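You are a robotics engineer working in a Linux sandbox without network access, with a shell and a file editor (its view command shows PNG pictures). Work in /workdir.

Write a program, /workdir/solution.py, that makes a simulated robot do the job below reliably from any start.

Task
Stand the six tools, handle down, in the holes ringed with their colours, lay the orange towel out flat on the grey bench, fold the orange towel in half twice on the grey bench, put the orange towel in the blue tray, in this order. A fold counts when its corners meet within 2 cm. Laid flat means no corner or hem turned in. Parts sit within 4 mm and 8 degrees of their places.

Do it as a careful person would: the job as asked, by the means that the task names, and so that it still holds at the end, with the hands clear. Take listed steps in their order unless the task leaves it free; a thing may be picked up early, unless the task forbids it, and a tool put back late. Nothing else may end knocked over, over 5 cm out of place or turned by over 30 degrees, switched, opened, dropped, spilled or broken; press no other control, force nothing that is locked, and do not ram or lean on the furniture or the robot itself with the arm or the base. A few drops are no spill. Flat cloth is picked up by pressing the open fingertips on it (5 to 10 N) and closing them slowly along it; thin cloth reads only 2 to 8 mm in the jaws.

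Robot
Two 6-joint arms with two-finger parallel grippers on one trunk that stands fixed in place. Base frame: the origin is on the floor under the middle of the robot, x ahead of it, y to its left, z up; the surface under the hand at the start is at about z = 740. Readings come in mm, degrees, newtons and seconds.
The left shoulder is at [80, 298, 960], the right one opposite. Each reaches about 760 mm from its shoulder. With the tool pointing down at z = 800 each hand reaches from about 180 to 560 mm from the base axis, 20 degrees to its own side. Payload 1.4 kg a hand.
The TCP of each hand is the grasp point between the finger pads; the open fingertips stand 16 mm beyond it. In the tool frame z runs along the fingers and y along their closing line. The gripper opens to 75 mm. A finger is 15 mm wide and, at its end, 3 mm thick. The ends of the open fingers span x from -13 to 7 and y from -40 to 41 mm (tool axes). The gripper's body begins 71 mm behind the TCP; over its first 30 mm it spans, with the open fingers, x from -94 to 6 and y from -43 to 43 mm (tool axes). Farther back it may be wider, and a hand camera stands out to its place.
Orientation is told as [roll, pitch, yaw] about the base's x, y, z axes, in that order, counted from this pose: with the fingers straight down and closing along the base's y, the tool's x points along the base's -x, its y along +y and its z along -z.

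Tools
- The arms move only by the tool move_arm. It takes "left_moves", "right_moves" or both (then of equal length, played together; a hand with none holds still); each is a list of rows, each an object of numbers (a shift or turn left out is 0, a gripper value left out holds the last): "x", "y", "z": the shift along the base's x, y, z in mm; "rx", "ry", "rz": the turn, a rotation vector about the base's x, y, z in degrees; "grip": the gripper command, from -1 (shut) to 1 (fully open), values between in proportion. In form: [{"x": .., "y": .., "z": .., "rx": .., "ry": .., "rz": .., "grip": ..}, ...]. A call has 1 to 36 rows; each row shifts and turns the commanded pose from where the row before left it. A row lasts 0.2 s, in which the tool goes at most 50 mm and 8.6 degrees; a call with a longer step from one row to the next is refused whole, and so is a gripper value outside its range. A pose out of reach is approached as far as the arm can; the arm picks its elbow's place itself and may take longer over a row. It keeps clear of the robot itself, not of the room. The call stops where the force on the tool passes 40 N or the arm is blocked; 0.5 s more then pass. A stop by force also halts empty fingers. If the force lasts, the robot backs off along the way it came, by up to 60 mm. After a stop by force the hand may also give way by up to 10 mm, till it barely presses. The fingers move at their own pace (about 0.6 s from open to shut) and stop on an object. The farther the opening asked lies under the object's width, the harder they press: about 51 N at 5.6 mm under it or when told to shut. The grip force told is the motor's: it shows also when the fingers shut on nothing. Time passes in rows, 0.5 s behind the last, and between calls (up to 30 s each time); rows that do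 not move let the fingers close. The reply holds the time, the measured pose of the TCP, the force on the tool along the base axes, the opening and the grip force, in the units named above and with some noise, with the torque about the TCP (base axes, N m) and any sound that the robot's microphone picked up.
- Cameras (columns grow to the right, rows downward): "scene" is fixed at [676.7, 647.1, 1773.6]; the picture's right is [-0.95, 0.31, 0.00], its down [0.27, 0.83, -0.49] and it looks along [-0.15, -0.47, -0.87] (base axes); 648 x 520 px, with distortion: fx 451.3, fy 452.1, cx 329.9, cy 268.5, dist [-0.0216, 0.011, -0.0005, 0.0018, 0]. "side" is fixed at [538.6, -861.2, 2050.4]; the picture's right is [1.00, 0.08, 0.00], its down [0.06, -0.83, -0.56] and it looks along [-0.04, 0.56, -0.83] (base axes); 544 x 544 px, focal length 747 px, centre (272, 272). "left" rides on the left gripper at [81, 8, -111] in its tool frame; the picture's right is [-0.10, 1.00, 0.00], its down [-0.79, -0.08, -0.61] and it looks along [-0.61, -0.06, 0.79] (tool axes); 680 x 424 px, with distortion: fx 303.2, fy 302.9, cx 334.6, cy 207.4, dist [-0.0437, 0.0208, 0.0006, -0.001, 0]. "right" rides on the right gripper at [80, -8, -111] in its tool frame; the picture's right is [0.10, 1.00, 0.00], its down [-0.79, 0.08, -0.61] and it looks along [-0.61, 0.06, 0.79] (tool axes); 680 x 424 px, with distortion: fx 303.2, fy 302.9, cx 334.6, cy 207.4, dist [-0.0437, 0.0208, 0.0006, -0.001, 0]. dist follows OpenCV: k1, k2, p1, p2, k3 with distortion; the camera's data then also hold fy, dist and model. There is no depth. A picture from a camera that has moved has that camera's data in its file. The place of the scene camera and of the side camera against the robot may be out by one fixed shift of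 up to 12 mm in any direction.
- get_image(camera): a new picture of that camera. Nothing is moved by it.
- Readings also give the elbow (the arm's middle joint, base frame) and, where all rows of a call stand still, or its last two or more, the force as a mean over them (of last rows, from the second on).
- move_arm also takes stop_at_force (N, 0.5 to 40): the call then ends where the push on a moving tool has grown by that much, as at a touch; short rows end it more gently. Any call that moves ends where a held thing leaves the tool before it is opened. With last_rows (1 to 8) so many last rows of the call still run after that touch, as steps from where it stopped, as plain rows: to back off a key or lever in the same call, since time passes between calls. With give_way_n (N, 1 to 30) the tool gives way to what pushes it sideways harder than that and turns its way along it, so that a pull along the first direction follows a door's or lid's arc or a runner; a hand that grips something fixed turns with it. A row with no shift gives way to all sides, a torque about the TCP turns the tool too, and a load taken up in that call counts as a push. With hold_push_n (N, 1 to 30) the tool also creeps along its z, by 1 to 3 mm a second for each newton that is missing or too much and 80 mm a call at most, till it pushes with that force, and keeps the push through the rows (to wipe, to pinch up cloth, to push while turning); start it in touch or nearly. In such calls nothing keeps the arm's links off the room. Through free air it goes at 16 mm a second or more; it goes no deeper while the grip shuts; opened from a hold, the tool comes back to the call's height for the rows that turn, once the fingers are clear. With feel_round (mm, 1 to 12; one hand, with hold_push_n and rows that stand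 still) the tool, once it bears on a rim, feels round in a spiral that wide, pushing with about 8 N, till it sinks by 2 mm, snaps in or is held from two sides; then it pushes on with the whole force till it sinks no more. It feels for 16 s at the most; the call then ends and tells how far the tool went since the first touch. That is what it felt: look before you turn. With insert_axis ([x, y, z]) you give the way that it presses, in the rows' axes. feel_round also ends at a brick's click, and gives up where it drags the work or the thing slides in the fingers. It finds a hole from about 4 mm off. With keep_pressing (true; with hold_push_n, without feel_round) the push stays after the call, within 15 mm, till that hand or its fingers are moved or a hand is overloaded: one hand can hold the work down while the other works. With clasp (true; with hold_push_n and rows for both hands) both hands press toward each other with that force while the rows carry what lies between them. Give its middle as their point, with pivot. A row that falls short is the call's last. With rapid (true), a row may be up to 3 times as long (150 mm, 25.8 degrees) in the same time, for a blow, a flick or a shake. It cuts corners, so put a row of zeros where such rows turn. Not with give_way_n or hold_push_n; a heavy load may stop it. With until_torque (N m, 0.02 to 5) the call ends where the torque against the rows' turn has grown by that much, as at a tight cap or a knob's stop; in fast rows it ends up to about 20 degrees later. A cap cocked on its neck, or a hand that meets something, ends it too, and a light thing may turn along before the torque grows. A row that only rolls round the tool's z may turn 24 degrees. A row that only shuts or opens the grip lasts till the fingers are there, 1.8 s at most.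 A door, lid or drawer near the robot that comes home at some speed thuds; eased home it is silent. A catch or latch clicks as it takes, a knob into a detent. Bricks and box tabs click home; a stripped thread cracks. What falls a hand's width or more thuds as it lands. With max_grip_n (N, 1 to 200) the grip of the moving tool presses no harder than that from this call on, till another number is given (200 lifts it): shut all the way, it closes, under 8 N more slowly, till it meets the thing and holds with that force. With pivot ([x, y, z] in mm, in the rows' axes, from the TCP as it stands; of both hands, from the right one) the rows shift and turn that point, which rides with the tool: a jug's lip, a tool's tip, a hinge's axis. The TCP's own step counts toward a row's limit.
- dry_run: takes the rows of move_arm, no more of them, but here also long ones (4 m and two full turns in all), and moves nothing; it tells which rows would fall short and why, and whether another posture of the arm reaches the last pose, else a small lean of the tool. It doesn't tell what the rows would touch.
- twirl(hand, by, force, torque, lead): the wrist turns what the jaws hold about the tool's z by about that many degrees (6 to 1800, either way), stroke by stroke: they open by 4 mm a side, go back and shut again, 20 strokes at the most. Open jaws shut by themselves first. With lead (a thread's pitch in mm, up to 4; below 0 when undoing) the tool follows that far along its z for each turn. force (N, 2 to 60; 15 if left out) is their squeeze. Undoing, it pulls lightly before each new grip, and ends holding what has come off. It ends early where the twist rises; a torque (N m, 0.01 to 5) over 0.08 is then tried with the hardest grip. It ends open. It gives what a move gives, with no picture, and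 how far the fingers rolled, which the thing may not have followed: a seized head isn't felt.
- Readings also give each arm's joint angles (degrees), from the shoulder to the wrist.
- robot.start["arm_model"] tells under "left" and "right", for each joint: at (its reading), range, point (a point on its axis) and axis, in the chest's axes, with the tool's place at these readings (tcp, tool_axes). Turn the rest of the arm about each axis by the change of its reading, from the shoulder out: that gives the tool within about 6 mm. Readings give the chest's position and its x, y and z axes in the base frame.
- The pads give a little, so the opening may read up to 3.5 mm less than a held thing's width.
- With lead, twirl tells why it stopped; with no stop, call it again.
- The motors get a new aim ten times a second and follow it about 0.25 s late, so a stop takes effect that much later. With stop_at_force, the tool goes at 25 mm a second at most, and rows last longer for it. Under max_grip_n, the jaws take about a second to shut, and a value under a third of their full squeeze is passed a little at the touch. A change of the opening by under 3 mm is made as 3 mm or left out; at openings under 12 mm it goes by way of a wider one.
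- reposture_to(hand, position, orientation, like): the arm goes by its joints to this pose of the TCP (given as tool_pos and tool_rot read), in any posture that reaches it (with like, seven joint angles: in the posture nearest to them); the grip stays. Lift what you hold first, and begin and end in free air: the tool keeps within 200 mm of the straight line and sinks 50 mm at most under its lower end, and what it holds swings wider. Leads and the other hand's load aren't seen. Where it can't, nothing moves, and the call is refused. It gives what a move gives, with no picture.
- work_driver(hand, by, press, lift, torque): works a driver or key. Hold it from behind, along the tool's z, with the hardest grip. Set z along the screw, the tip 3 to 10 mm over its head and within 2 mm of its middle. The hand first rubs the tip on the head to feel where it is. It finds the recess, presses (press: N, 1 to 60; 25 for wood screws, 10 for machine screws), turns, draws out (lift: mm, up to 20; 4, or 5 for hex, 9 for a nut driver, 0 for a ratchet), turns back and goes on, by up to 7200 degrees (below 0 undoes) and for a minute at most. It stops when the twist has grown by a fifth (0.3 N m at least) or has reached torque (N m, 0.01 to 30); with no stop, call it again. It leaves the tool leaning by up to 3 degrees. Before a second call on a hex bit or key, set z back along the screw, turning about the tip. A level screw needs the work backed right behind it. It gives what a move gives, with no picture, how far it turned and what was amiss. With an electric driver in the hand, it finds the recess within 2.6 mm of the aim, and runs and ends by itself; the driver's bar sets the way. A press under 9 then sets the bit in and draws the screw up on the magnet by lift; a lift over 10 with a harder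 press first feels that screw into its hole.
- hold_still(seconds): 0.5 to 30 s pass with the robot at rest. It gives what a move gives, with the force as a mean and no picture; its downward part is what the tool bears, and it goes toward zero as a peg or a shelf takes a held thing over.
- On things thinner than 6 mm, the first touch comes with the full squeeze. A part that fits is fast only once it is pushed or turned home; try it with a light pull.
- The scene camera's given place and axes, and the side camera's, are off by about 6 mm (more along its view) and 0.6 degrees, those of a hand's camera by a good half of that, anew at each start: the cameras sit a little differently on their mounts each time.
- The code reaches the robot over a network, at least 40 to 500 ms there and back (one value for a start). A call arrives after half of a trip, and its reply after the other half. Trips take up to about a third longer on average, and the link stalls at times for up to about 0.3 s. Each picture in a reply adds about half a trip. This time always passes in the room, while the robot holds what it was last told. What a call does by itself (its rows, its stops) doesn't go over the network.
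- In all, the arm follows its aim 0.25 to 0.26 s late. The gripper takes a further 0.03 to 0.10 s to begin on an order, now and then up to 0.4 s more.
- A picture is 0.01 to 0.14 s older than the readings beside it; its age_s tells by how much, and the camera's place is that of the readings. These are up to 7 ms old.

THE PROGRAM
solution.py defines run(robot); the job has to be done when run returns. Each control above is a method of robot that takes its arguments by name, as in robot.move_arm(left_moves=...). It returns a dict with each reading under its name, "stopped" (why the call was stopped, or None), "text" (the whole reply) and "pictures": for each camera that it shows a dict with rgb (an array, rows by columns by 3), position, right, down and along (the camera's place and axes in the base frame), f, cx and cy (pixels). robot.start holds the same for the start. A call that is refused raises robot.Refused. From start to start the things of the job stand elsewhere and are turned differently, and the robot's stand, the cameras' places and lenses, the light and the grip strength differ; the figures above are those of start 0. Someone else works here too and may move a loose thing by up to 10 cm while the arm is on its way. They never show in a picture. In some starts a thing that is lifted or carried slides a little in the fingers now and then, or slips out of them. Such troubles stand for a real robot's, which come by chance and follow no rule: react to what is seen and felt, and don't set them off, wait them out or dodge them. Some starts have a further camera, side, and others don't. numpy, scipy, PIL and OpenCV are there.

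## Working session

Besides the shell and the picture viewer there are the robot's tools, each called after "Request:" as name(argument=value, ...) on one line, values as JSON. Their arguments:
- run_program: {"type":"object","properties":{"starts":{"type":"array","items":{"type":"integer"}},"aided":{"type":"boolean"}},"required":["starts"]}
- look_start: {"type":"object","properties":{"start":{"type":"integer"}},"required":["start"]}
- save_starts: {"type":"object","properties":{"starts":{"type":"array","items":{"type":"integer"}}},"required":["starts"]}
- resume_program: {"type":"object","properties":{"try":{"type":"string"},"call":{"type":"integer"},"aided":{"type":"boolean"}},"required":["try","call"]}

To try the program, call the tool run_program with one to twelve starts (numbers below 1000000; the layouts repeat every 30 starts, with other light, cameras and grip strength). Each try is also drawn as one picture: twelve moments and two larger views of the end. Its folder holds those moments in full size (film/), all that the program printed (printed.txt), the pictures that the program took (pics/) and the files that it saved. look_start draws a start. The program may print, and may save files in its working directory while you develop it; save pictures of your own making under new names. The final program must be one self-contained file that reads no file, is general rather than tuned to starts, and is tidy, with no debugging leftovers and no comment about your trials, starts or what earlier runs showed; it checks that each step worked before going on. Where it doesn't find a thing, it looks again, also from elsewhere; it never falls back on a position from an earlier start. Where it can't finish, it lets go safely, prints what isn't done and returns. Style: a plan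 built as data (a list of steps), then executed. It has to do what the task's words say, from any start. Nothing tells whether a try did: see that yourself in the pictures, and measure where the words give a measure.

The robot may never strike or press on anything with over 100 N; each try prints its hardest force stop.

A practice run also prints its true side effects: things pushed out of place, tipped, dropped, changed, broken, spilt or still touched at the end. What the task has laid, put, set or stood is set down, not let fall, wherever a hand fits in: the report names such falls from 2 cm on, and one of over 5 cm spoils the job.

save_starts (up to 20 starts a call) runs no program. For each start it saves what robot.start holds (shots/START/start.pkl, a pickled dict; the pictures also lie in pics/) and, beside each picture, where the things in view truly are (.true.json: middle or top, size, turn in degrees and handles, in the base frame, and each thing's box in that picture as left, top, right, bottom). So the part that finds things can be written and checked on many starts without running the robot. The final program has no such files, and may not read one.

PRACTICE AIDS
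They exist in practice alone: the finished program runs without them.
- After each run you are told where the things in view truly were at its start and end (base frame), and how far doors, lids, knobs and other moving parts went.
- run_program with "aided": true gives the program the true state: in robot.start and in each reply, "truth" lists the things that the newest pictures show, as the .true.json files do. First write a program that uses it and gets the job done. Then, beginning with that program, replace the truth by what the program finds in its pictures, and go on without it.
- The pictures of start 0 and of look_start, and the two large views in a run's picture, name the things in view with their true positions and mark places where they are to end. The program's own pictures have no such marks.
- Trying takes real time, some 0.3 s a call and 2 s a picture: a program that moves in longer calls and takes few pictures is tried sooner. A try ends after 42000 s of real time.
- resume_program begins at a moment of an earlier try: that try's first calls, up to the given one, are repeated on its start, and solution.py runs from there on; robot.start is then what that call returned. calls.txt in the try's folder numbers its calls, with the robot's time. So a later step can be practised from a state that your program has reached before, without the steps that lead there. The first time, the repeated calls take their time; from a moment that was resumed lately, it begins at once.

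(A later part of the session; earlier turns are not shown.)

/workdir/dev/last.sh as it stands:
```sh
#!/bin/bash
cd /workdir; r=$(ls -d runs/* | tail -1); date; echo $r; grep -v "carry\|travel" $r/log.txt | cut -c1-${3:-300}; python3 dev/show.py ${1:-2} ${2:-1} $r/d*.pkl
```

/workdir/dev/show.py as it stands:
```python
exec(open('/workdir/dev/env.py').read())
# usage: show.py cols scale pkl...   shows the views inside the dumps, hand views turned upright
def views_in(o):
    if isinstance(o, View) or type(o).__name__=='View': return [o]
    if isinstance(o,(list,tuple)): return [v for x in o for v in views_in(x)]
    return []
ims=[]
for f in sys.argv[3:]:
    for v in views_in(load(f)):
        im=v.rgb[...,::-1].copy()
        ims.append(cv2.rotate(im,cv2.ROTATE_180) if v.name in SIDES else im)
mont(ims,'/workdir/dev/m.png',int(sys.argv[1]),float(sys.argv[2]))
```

Request:
resume_program(try="runs/046_start6", call=153, aided=true)

```text
start 6: the program ran to its end; ended at 267 s after 15 calls; force stops 0; side effects: none; picture: runs/047_start6/film.png
truly, at the start (base frame, mm): tool stand middle [601.0, 297.0, 772.0], turned -96.0 degrees; red mop brush middle [318.0, 330.0, 770.0], turned -6.0 degrees; blue ball stylus middle [361.0, 327.0, 770.0], turned -6.0 degrees; yellow sponge stick middle [403.0, 322.0, 770.0], turned -6.0 degrees; green rubber shaper middle [447.0, 320.0, 770.0], turned -6.0 degrees; purple liner brush middle [489.0, 312.0, 770.0], turned -6.0 degrees; black hole punch middle [532.0, 307.0, 770.0], turned -6.0 degrees; orange towel middle [459.0, 23.0, 762.0], its own corners [[385.0, 69.0, 743.0], [453.0, -39.0, 745.0], [578.0, -75.0, 747.0], [444.0, 84.0, 764.0]], 30% lying open; grey bench top [480.0, 15.0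, 740.0], turned -90.0 degrees; blue tray top [511.0, -317.0, 744.0], turned -91.0 degrees; tool board middle [466.0, 312.0, 754.0], turned -96.0 degrees
truly, at the end (base frame, mm): tool stand middle [601.0, 297.0, 772.0], turned -96.0 degrees; red mop brush middle [318.0, 330.0, 770.0], turned -6.0 degrees; blue ball stylus middle [361.0, 327.0, 770.0], turned -6.0 degrees; yellow sponge stick middle [403.0, 322.0, 770.0], turned -6.0 degrees; green rubber shaper middle [447.0, 320.0, 770.0], turned -6.0 degrees; purple liner brush middle [489.0, 312.0, 770.0], turned -6.0 degrees; black hole punch middle [532.0, 307.0, 770.0], turned -6.0 degrees; orange towel middle [462.0, -297.0, 757.0], its own corners [[517.0, -214.0, 777.0], [532.0, -203.0, 765.0], [535.0, -203.0, 773.0], [535.0, -210.0, 774.0]], 26% lying open; grey bench top [480.0, 15.0, 740.0], turned -90.0 degrees; blue tray top [511.0, -317.0, 744.0], turned -91.0 degrees; blue tray middle [511.0, -317.0, 755.0], turned -91.0 degrees; tool board middle [466.0, 312.0, 754.0], turned -96.0 degrees
```

```bash
cd /workdir; dev/last.sh 4 0.6 420
```

```text
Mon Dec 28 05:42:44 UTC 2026
runs/047_start6
 252.6 #0 VARIANT 47 /workdir/runs/047_start6 105
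 252.6 #153 [-114.1  204.1    5.2]
 255.5 #155 SNAP 1 up [[503, -10, 762], [515, -2, 743], [516, 3, 748], [521, -1, 756]] 0.18 877.0 {}
 255.5 #155 7.3 [-40.9 193.1 104.8] u [31.4 42.3 42.7 48.1] v [-8.8  0.6  5.7  2.4] z [762. 743. 748. 756.] pairs [21.   7.1 23.9 10.2 23.1 14.4] {'name': 'blue tray', 'centre': [511.0, -317.0, 755.0], 'size': [240.0, 300.0, 30.0], 'yaw': -91.0, 'tilt': 0, 'foot_top_z': [740.0, 770.0]}
 257.7 #157 SNAP 2 up [[512, -89, 762], [525, -84, 743], [527, -79, 748], [530, -84, 756]] 0.2 869.0 {}
 257.7 #157 7.3 [-40.5 101.4  98.7] u [49.9 62.2 63.6 67.2] v [-6.4  0.2  5.4  0.8] z [762. 743. 748. 756.] pairs [19.6  7.3 23.6  9.9 22.8 13.9] {'name': 'blue tray', 'centre': [511.0, -317.0, 755.0], 'size': [240.0, 300.0, 30.0], 'yaw': -91.0, 'tilt': 0, 'foot_top_z': [740.0, 770.0]}
 259.4 #159 SNAP 3 rim [[516, -126, 761], [528, -119, 743], [530, -114, 748], [533, -121, 755]] 0.21 871.0 {}
 259.4 #159 7.3 [-39.6  53.2 100.7] u [58.4 69.5 70.8 74.7] v [-7.3  1.1  6.4 -0.2] z [761. 743. 748. 755.] pairs [18.7  7.3 22.7 10.3 22.6 13.2] {'name': 'blue tray', 'centre': [511.0, -317.0, 755.0], 'size': [240.0, 300.0, 30.0], 'yaw': -91.0, 'tilt': 0, 'foot_top_z': [740.0, 770.0]}
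 261.0 #161 SNAP 4 rim [[521, -165, 774], [533, -160, 743], [536, -155, 746], [537, -162, 763]] 0.22 859.0 {}
 261.0 #161 7.3 [-40.5   8.9  87.6] u [68.1 79.4 81.8 83.6] v [-5.8  0.6  6.  -0.8] z [774. 743. 746. 763.] pairs [19.6  6.6 33.6 18.4 33.3 20.5] {'name': 'blue tray', 'centre': [511.0, -317.0, 755.0], 'size': [240.0, 300.0, 30.0], 'yaw': -91.0, 'tilt': 0, 'foot_top_z': [740.0, 770.0]}
 263.3 #163 SNAP 5 in [[517, -214, 777], [532, -203, 765], [535, -203, 773], [535, -209, 774]] 0.25 791.0 {}
 263.3 #163 7.3 [-38.  -59.6  17.5] u [70.1 83.7 86.6 87.4] v [-8.3  4.5  4.9 -1.1] z [777. 765. 773. 774.] pairs [18.9  8.5 22.1  6.1 21.5 11.2] {'name': 'blue tray', 'centre': [511.0, -317.0, 755.0], 'size': [240.0, 300.0, 30.0], 'yaw': -91.0, 'tilt': 0, 'foot_top_z': [740.0, 770.0]}
 263.3 #164 SNAP 6 down [[517, -214, 777], [532, -203, 765], [535, -203, 773], [535, -209, 774]] 0.25 791.0 {}
 267.2 #168 SNAP 7 off [[517, -214, 777], [532, -203, 765], [535, -203, 773], [535, -210, 774]] 0.26 779.0 {}
 267.2 #168 21.1 u [70.1 83.7 86.6 87.5] v [-8.   4.7  5.1 -1.8] z [777. 765. 773. 774.] pairs [18.7  8.5 22.1  7.1 21.5 11.8]
```

View /workdir/dev/m.png

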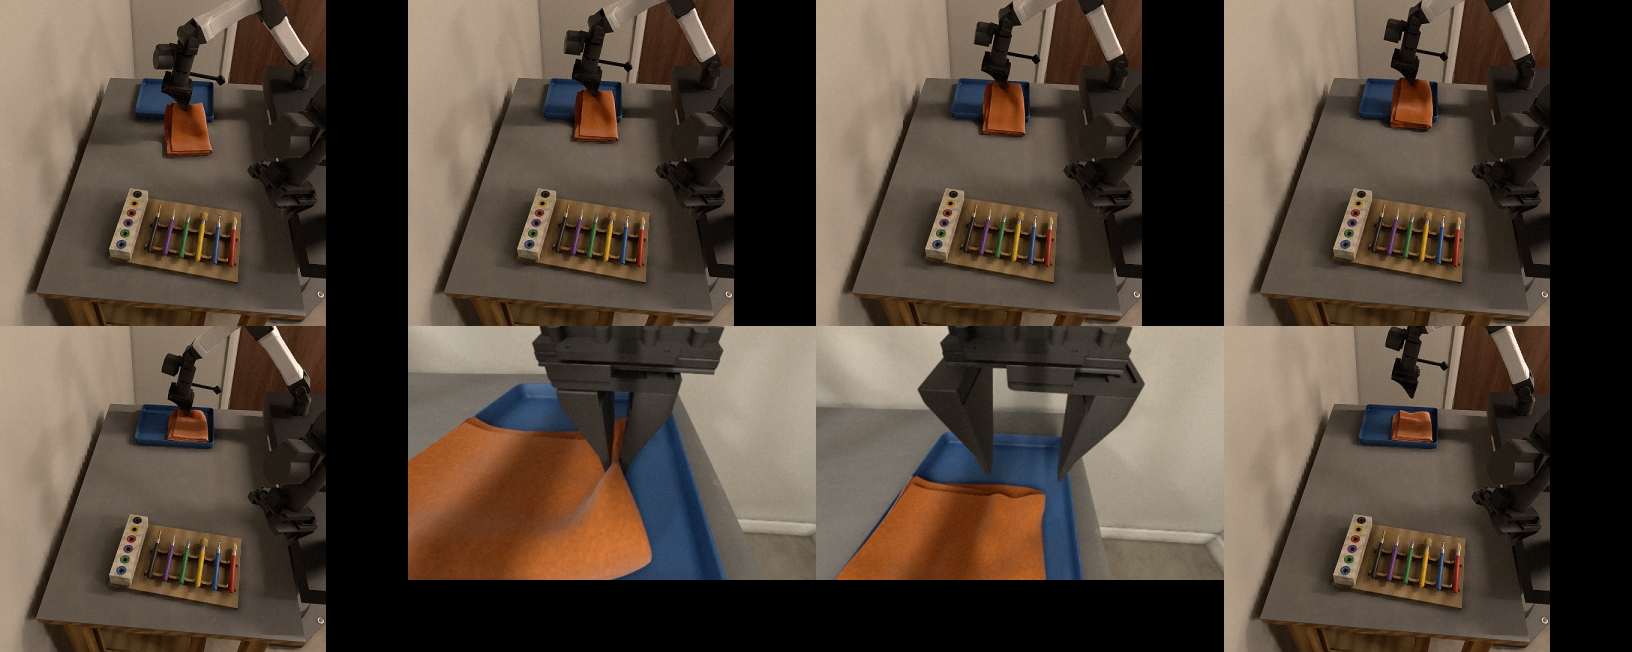

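```bash
cd /workdir; for r in 011 012 016 022 033; do echo "== $r"; sed -n '/^def run/,$p' runs/${r}_start6/solution.py | cut -c1-260; grep "SNAP" runs/${r}_start6/log.txt | cut -c1-130; done
```

```text
== 011
def run(robot):
    robot = Spy(robot)
    scene = Scene(robot); rig = scene.rig; L, R = rig.left, rig.right
    survey(scene)
    withdraw(rig)
    SNAP(rig, 'start')
    CHECKPOINT('surveyed', scene)
    c = TOWEL()[2]
    pose = tips_at(at_height(c + 26 * along(130), BENCH), hand_axes(40, 25))
    LOG(R.slack(pose))
    rig.move({R: [raised(pose, 100)]}, straight=False, rest=3)
    SNAP(rig, 'hover', ['right'])
    pinch(rig, {R: pose}, 45)
    SNAP(rig, 'shut', ['right'])
    rig.move({R: [raised(pose, 60)]}, speed=80, rest=3)
    LOG(R.width)
    SNAP(rig, 'lifted', ['right'])
    rig.move({R: [(np.array([480., 0, 1000]), hand_axes(35, 35)), (np.array([450., 0, 1240]), hand_axes(35, 60))]}, rest=8)
    LOG(R.width, R.pose[0], R.force)
    A = hand_axes(-50, 62)
    look = np.array([450., 0, 1030]) - 440 * A @ unit([-0.55, 0, 0.83]) - A @ L.mount()[0], A
    LOG(L.slack(look))
    rig.move({L: [look]}, straight=False, rest=4)
    SNAP(rig, 'hang', ['left', 'scene', 'side'])
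    CHECKPOINT('hang', scene)
  56.5 #31 SNAP 1 start [[385, 69, 743], [453, -39, 745], [578, -75, 747], [444, 84, 764]] 0.3 806.0 {}
  60.9 #33 SNAP 2 hover [[385, 69, 743], [453, -39, 745], [578, -75, 747], [444, 84, 764]] 0.3 806.0 {}
  70.6 #39 SNAP 3 shut [[384, 69, 743], [453, -39, 745], [564, -62, 742], [453, 82, 760]] 0.31 806.0 {}
  72.8 #41 SNAP 4 lifted [[384, 69, 743], [453, -39, 744], [566, -72, 807], [453, 83, 760]] 0.31 813.0 {}
  82.2 #46 SNAP 5 hang [[484, 36, 743], [479, -58, 828], [452, -16, 1182], [499, -11, 911]] 0.1 1194.0 {}
== 012
def run(robot):
    robot = Spy(robot)
    scene, = RESTORE(robot, '/workdir/runs/011_start6/cp_46.pkl'); rig = scene.rig; L, R = rig.left, rig.right
    # probe the robot's own stand
    for x, lean in ((260, 0), (230, 0), (200, 0), (170, 0)):
        goal = forward(1, L.joints_for(tips_at(np.array([x, 150., 740]), hand_axes(0, lean)))); now = forward(1, L.aim)
        mid = goal[0] + [60, 0, 200], goal[1]
        rows = [dict(zip(('x', 'y', 'z', 'rx', 'ry', 'rz'), np.append(b[0] - a[0], turn_of(b[1] @ a[1].T)).tolist())) for a, b in ((now, mid), (mid, goal))]
        LOG(x, robot.dry_run(left_moves=rows)['text'][:300])
    go(rig, {L: rest_pose(L), R: (np.array([470., 20, 1250]), hand_axes(35, 80))}, rest=5)
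    SNAP(rig, 'hang', ['scene'])
    go(rig, {R: (np.array([440., -110, 1090]), hand_axes(25, 60))}, speed=110, rest=2)
    go(rig, {R: (np.array([420., -200, 1020]), hand_axes(15, 50))}, speed=110, rest=4)
    SNAP(rig, 'trail')
    c = TOWEL()[0]; inward = heading(R.pose[0] - c)
    LOG('inward', inward)
    pose = tips_at(at_height(c + 14 * along(inward), BENCH), hand_axes(wrap(inward + 90 + 30, 180) - 30, 15))
    go(rig, {L: raised(pose, 80)}, straight=False, rest=3)
    SNAP(rig, 'hover', ['left'])
    pinch(rig, {L: pose}, 45)
    SNAP(rig, 'shut', ['left'])
    go(rig, {L: raised(pose, 80)}, rest=0)
    go(rig, two(rig, [450, 150, 1080], [450, -230, 1080], hand_axes(-25, 45), hand_axes(25, 45)))
    go(rig, two(rig, [450, 200, 1080], [450, -245, 1080], hand_axes(-25, 45), hand_axes(25, 45)), rest=5)
    LOG(L.pose[0], R.pose[0], L.force, R.force, L.width, R.width)
    SNAP(rig, 'diagonal')
    CHECKPOINT('diagonal', scene)
  87.2 #52 SNAP 1 hang [[484, 30, 748], [500, -35, 868], [480, 8, 1228], [523, 8, 960]] 0.1 1236.0 {}
  93.0 #56 SNAP 2 trail [[500, 26, 743], [416, -141, 742], [411, -214, 1006], [430, -193, 743]] 0.26 1016.0 {}
  97.5 #58 SNAP 3 hover [[500, 26, 743], [416, -141, 742], [411, -214, 1006], [430, -193, 743]] 0.26 1015.0 {}
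 116.8 #65 SNAP 4 shut [[495, 15, 743], [428, -125, 742], [409, -216, 1006], [430, -193, 743]] 0.25 1015.0 {}
 122.8 #70 SNAP 5 diagonal [[459, 192, 1065], [443, 40, 849], [443, -261, 1060], [484, -106, 824]] 0.21 1080.0 {}
== 016
def run(robot):
    robot = Spy(robot)
    scene, = RESTORE(robot, '/workdir/runs/012_start6/cp_70.pkl'); rig = scene.rig; L, R = rig.left, rig.right
    rig.look('scene'); TRUE_TRAY(scene)
    carry(scene, {L: [(P(310, 220, 1010), 0)], R: [(P(310, -220, 1010), 0)]}, rest=3)
    carry(scene, {L: [(P(325, 215, 960), 0), (P(480, 180, 860), 0)], R: [(P(325, -215, 960), 0), (P(480, -180, 860), 0)]}, speed=90)
    SNAP(rig, 'tips', ['scene'])
    carry(scene, {R: [(P(500, -130, 760), 0)]}, speed=90)
    rig.grip([R], [35], rest=1)
    carry(scene, {R: [(P(500, -160, 860), 0)]}, rest=2)
    SNAP(rig, 'let', ['scene', 'right'])
    CHECKPOINT('let', scene)
    c = TOWEL(); b = c[1]
    inward = heading(unit(c[0] - b) * [1, 1, 0] + unit(c[2] - b) * [1, 1, 0])
    cost, pose = pinch_pose(scene, R, at_height(b + 14 * along(inward), BENCH), inward - 20, L.pose, (45, P(235, -135, 740)))
    LOG('inward', inward, cost, yaw_of(pose[1]))
    travel(scene, {R: raised(pose, 60)})
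    SNAP(rig, 'hover', ['right'])
    pinch(rig, {R: pose}, steps=3)
    SNAP(rig, 'shut', ['right'])
    y = yaw_of(pose[1])
    carry(scene, {L: [(P(470, 180, 900), 0), (P(450, 135, 1050), 45), (P(620, 138, 1150), 70)], R: [(tips_of(raised(pose, 70)), y), (P(420, -125, 1050), y + 20), (P(620, -138, 1150), y + 10)]}, rest=5)
    LOG(L.pose[0], R.pose[0], L.force, R.force, L.width, R.width)
    SNAP(rig, 'edge', ['scene', 'side', 'right', 'left'])
    CHECKPOINT('edge', scene)
    carry(scene, {L: [(P(640, 138, 1110), 70), (P(270, 138, 770), 50), (P(235, 138, 748), 45)], R: [(P(640, -138, 1110), y + 10), (P(270, -138, 770), y + 35), (P(235, -138, 748), y + 45)]}, speed=110, rest=2)
    SNAP(rig, 'down', ['scene', 'right', 'left'])
    rig.grip([L, R], [35], rest=2)
    carry(scene, {a: [(tips_of(a.pose) + [0, 10 * a.side, 70], yaw_of(a.pose[1]))] for a in (L, R)}, rest=2)
    SNAP(rig, 'off', ['right', 'left'])
    travel(scene, {a: rest_pose(a) for a in (L, R)})
    SNAP(rig, 'flat')
    CHECKPOINT('flat', scene)
 130.5 #74 SNAP 1 tips [[479, 178, 860], [324, 63, 751], [451, -193, 871], [285, -80, 743]] 0.38 882.0 {}
 136.3 #79 SNAP 2 let [[479, 179, 860], [324, 63, 751], [541, -189, 749], [286, -80, 743]] 0.43 879.0 {}
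 140.1 #81 SNAP 3 hover [[479, 179, 860], [324, 63, 751], [541, -188, 750], [286, -80, 743]] 0.43 879.0 {}
 151.0 #86 SNAP 4 shut [[479, 180, 860], [337, 47, 757], [541, -189, 750], [283, -80, 743]] 0.43 878.0 {}
 158.9 #91 SNAP 5 edge [[620, 128, 1136], [602, -145, 1152], [590, -157, 755], [623, 131, 757]] 0.09 1167.0 {}
 167.0 #95 SNAP 6 down [[231, 140, 744], [239, -146, 763], [565, -134, 743], [511, 155, 743]] 0.86 763.0 {}
 174.8 #99 SNAP 7 off [[204, 140, 743], [220, -148, 752], [565, -134, 743], [512, 155, 743]] 0.88 759.0 {}
 180.9 #102 SNAP 8 flat [[204, 140, 743], [220, -148, 752], [565, -134, 743], [512, 155, 743]] 0.88 759.0 {}
== 022
def run(robot):
    robot = Spy(robot)
    scene, = RESTORE(robot, '/workdir/runs/016_start6/cp_91.pkl'); rig = scene.rig; L, R = rig.left, rig.right
    carry(scene, {L: [(P(700, 138, 1165), 70)], R: [(P(700, -138, 1165), 70)]}, rest=4)
    carry(scene, {L: [(P(635, 138, 1105), 70), (P(315, 138, 775), 50), (P(283, 138, 750), 45)], R: [(P(635, -138, 1105), 70), (P(315, -138, 775), 95), (P(283, -138, 750), 100)]}, speed=110, rest=2)
    off(scene, [L, R])
    SNAP(rig, 'flat', ['scene', 'left', 'right'])
    CHECKPOINT('flat', scene)
    c = TOWEL()
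    grips = {}
    for arm, k, n1, n2 in ((L, 0, 1, 3), (R, 1, 0, 2)):
        inward = heading(unit(c[n1] - c[k]) + unit(c[n2] - c[k]))
        cost, grips[arm] = pinch_pose(scene, arm, at_height(c[k] + 28 * along(inward), BENCH), inward, None)
    travel(scene, {a: raised(p, 40) for a, p in grips.items()}, openings={L: 42, R: 42})
    pinch(rig, grips)
    t = {a: tips_of(a.pose) for a in grips}
    LOG(t[L], t[R])
    carry(scene, {a: [(at_height(t[a], 770), 45 * a.side), (P(275, t[a][1], 990), 60 * a.side), (P(280, t[a][1], 925), 70 * a.side), (P(340, t[a][1], 880), 85 * a.side)] for a in grips}, speed=110, rest=3)
    SNAP(rig, 'over', ['scene', 'left', 'right'])
    CHECKPOINT('over', scene)
    c = TOWEL()
    ways = {}
    for arm, k, n in ((L, 3, 2), (R, 2, 3)):
        side = unit((c[n] - c[k]) * [1, 1, 0]); back = np.cross(side, UP) * arm.side
        goal = at_height(c[k] + 28 * side + 28 * back, BENCH + 14)
        LOG(goal)
        ways[arm] = [(goal + 20 * back + 60 * UP, 100 * arm.side), (goal, 110 * arm.side)]
    carry(scene, ways, speed=80, rest=3)
    LOG(tips_of(L.pose), tips_of(R.pose), L.width, R.width)
    SNAP(rig, 'down', ['scene', 'left', 'right'])
    off(scene, [L, R])
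    SNAP(rig, 'off', ['scene', 'left', 'right'])
    CHECKPOINT('half', scene)
 172.7 #98 SNAP 1 flat [[246, 138, 743], [264, -150, 750], [679, -123, 743], [648, 172, 747]] 1.0 752.0 {}
 200.7 #109 SNAP 2 over [[189, -85, 743], [329, -128, 871], [568, -195, 746], [511, 91, 747]] 0.68 891.0 {}
 206.1 #113 SNAP 3 down [[309, -76, 745], [525, -173, 757], [584, -191, 743], [509, 93, 747]] 0.51 785.0 {}
 209.8 #118 SNAP 4 off [[309, -76, 745], [569, -175, 775], [584, -191, 743], [509, 93, 747]] 0.52 786.0 {}
== 033
def run(robot):
    global PINCH_FORCE
    robot = Spy(robot)
    scene, = RESTORE(robot, '/workdir/runs/029_start6/cp_109.pkl'); rig = scene.rig; L, R = rig.left, rig.right
    axes = {L: hand_axes(180, 14), R: hand_axes(0, 14)}; gap = 210
    h = 172; spine = P(378, -115, 0)
    ridge(scene, gap, drag(spine, h, [(255, 205)]), axes, speed=130, rest=4)
    ridge(scene, gap, drag(spine, h, [(235, 182), (138, 138), (30, 32), (0, 14)]), axes, speed=110, rest=2)
    off(scene, [L, R], 45)
    SNAP(rig, 'half', ['scene', 'side'])
    CHECKPOINT('half', scene)
 205.3 #115 SNAP 1 half [[247, 73, 743], [542, 39, 743], [545, 44, 748], [252, 77, 751]] 0.49 767.0 {}
```

```bash
cd /workdir; ls dev dev/src; wc -l dev/src/*.py dev/*.py; cat dev/build.sh; cat dev/src/0*.py dev/src/10_geometry.py
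```

```text
dev:
G.pkl
a1.py
a2.py
a3.py
a4.py
a5.py
a6.py
a7.py
a8.py
a9.py
b1.py
b2.py
b3.py
b4.py
b5.py
b6.py
b7.py
b8.py
build.sh
c1.py
c2.py
c3.py
c4.py
c5.py
crop.py
d1.py
d2.py
devlib.py
e1.py
ed.py
env.py
fits.pkl
h.py
kin0.py
last.sh
lay.py
m.png
m1.png
m2.png
mont.py
show.py
src
t1.py
t2.py
t3.py
t4.py
t5.py
vis0.py
z.py

dev/src:
10_geometry.py
20_views.py
30_board.py
40_arms.py
50_survey.py
60_tools.py
65_reach.py
70_cloth.py
   148 dev/src/10_geometry.py
   112 dev/src/20_views.py
   206 dev/src/30_board.py
   248 dev/src/40_arms.py
   277 dev/src/50_survey.py
   361 dev/src/60_tools.py
    94 dev/src/65_reach.py
    38 dev/src/70_cloth.py
    21 dev/a1.py
    31 dev/a2.py
    48 dev/a3.py
    32 dev/a4.py
    19 dev/a5.py
    12 dev/a6.py
    29 dev/a7.py
    18 dev/a8.py
    22 dev/a9.py
    21 dev/b1.py
    14 dev/b2.py
    14 dev/b3.py
    12 dev/b4.py
     8 dev/b5.py
     9 dev/b6.py
    16 dev/b7.py
    24 dev/b8.py
     9 dev/c1.py
    14 dev/c2.py
    13 dev/c3.py
    13 dev/c4.py
    16 dev/c5.py
    10 dev/crop.py
    15 dev/d1.py
    12 dev/d2.py
    80 dev/devlib.py
    10 dev/e1.py
     7 dev/ed.py
    41 dev/env.py
   120 dev/h.py
    42 dev/kin0.py
     6 dev/lay.py
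    17 dev/mont.py
    12 dev/show.py
    38 dev/t1.py
    18 dev/t2.py
    33 dev/t3.py
    20 dev/t4.py
    21 dev/t5.py
   115 dev/vis0.py
    10 dev/z.py
  2526 total
#!/bin/bash
# usage: build.sh main.py
cd /workdir; cat dev/src/[0-8]*.py dev/devlib.py dev/h.py "$1" > solution.py && python3 -c "
import ast;ast.parse(open('/workdir/solution.py').read())" && date
from functools import lru_cache

import cv2
import numpy as np
from scipy.ndimage import gaussian_filter1d
from scipy.optimize import least_squares, linear_sum_assignment
from scipy.spatial.distance import cdist
from scipy.spatial.transform import Rotation

# Lengths are in mm and angles in degrees.

BENCH = 740.0
UP = np.array([0.0, 0.0, 1.0])


class Failure(Exception):
    """A step could not be done."""


# ---------------------------------------------------------------- geometry

def unit(v):
    v = np.asarray(v, float)
    return v / (np.linalg.norm(v, axis=-1, keepdims=True) + 1e-12)


def length(v):
    return np.linalg.norm(v, axis=-1)


def turn(vector):
    return cv2.Rodrigues(np.radians(np.asarray(vector, float)))[0]


def turn_of(R):
    return Rotation.from_matrix(R).as_rotvec(degrees=True)


def rx(a):
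    return turn([a, 0, 0])


def ry(a):
    return turn([0, a, 0])


def rz(a):
    return turn([0, 0, a])


def heading(v):
    return np.degrees(np.arctan2(v[1], v[0]))


def along(a):
    return np.array([np.cos(np.radians(a)), np.sin(np.radians(a)), 0.0])


def wrap(a, period=360.0):
    return (a + period / 2) % period - period / 2


def at_height(p, z):
    return np.array([p[0], p[1], z], float)


def hand_axes(yaw, lean=0.0, roll=0.0):
    """Tool axes with the fingers down, leaning toward the heading yaw and rolled to its left."""
    return rz(yaw) @ rx(roll) @ ry(180 - lean)


def nudged(pose, x):
    """A pose shifted by x[:3] and turned about its own origin by x[3:6]."""
    return pose[0] + x[:3], turn(x[3:6]) @ pose[1]


def chain(a, b):
    """The pose b, given in the frame a, as seen from outside that frame."""
    return a[0] + a[1] @ b[0], a[1] @ b[1]


def undo(pose):
    return -pose[1].T @ pose[0], pose[1].T


def raised(pose, height):
    return pose[0] + height * UP, pose[1]


def swing_onto(a, b):
    """The least turn that takes the direction a to b."""
    return turn(unit(np.cross(a, b)) * np.degrees(np.arctan2(length(np.cross(a, b)), np.dot(a, b))))


# ---------------------------------------------------------------- arm kinematics
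# Joints, counted alike on both sides: swing, shoulder, elbow, wrist pitch, wrist yaw, wrist roll.

SIDES = {'left': 1, 'right': -1}
UPPER_ARM, FOREARM, WRIST_LINK, SHOULDER_OUT, ELBOW_BEND = 264.0, 252.2, 74.0, 20.0, 13.76
WRIST_TO_TCP = np.array([43.97, 0.0, 166.3])


def arm_base(side):
    return np.array([60.0, 300.0 * side, 960.0])


def arm_chain(side, q):
    """Shoulder, elbow, wrist pitch joint, wrist centre, and the tool's axes."""
    pitch = q[1] + q[2] + q[3]
    a = np.radians([90, q[1], q[1] + q[2] - ELBOW_BEND, pitch])
    links = np.array([SHOULDER_OUT, UPPER_ARM, FOREARM, WRIST_LINK])
    points = arm_base(side) + np.outer(np.cumsum(links * np.sin(a)), along(q[0])) + np.outer(np.cumsum(links * np.cos(a)), UP)
    return points, rz(q[0]) @ ry(pitch) @ rx(q[4]) @ rz(q[5])


def forward(side, q):
    points, R = arm_chain(side, q)
    return points[3] + R @ WRIST_TO_TCP, R


def inverse(side, p, R):
    w = p - R @ WRIST_TO_TCP - arm_base(side)
    swing = heading(w)
    M = rz(-swing) @ R
    pitch = np.degrees(np.arctan2(M[0, 2], M[2, 2])) % 360
    yaw = np.degrees(np.arcsin(np.clip(-M[1, 2], -1, 1)))
    roll = np.degrees(np.arctan2(M[1, 0], M[1, 1]))
    out = np.hypot(w[0], w[1]) - SHOULDER_OUT - WRIST_LINK * np.sin(np.radians(pitch))
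    up = w[2] - WRIST_LINK * np.cos(np.radians(pitch))
    bend = np.arccos(np.clip((out ** 2 + up ** 2 - UPPER_ARM ** 2 - FOREARM ** 2) / (2 * UPPER_ARM * FOREARM), -1, 1))
    shoulder = np.degrees(np.arctan2(out, up) - np.arctan2(FOREARM * np.sin(bend), UPPER_ARM + FOREARM * np.cos(bend)))
    elbow = np.degrees(bend) + ELBOW_BEND
    return np.array([swing, shoulder, elbow, pitch - shoulder - elbow, yaw, roll])


def slack(q):
    """Degrees left to the nearest joint limit, or to a nearly stretched elbow."""
    return min(q[1] + 60, 112 - q[1], q[2] - 24, 170 - q[2], 88 - abs(q[3]), 88 - abs(q[4]), 118 - abs(q[5]))


def jacobian(side, q):
    """Shift (mm) and turn (degrees) of the tool for one degree at each joint."""
    points, R = arm_chain(side, q)
    tcp = points[3] + R @ WRIST_TO_TCP
    across = along(q[0] + 90)
    axes = np.array([UP, across, across, across, R @ rz(-q[5])[:, 0], R[:, 2]])
    pivots = np.array([arm_base(side), *points, points[3]])
    return np.vstack([np.radians(np.cross(axes, tcp - pivots)).T, axes.T])cat: 'dev/src/0*.py': No such file or directory
```

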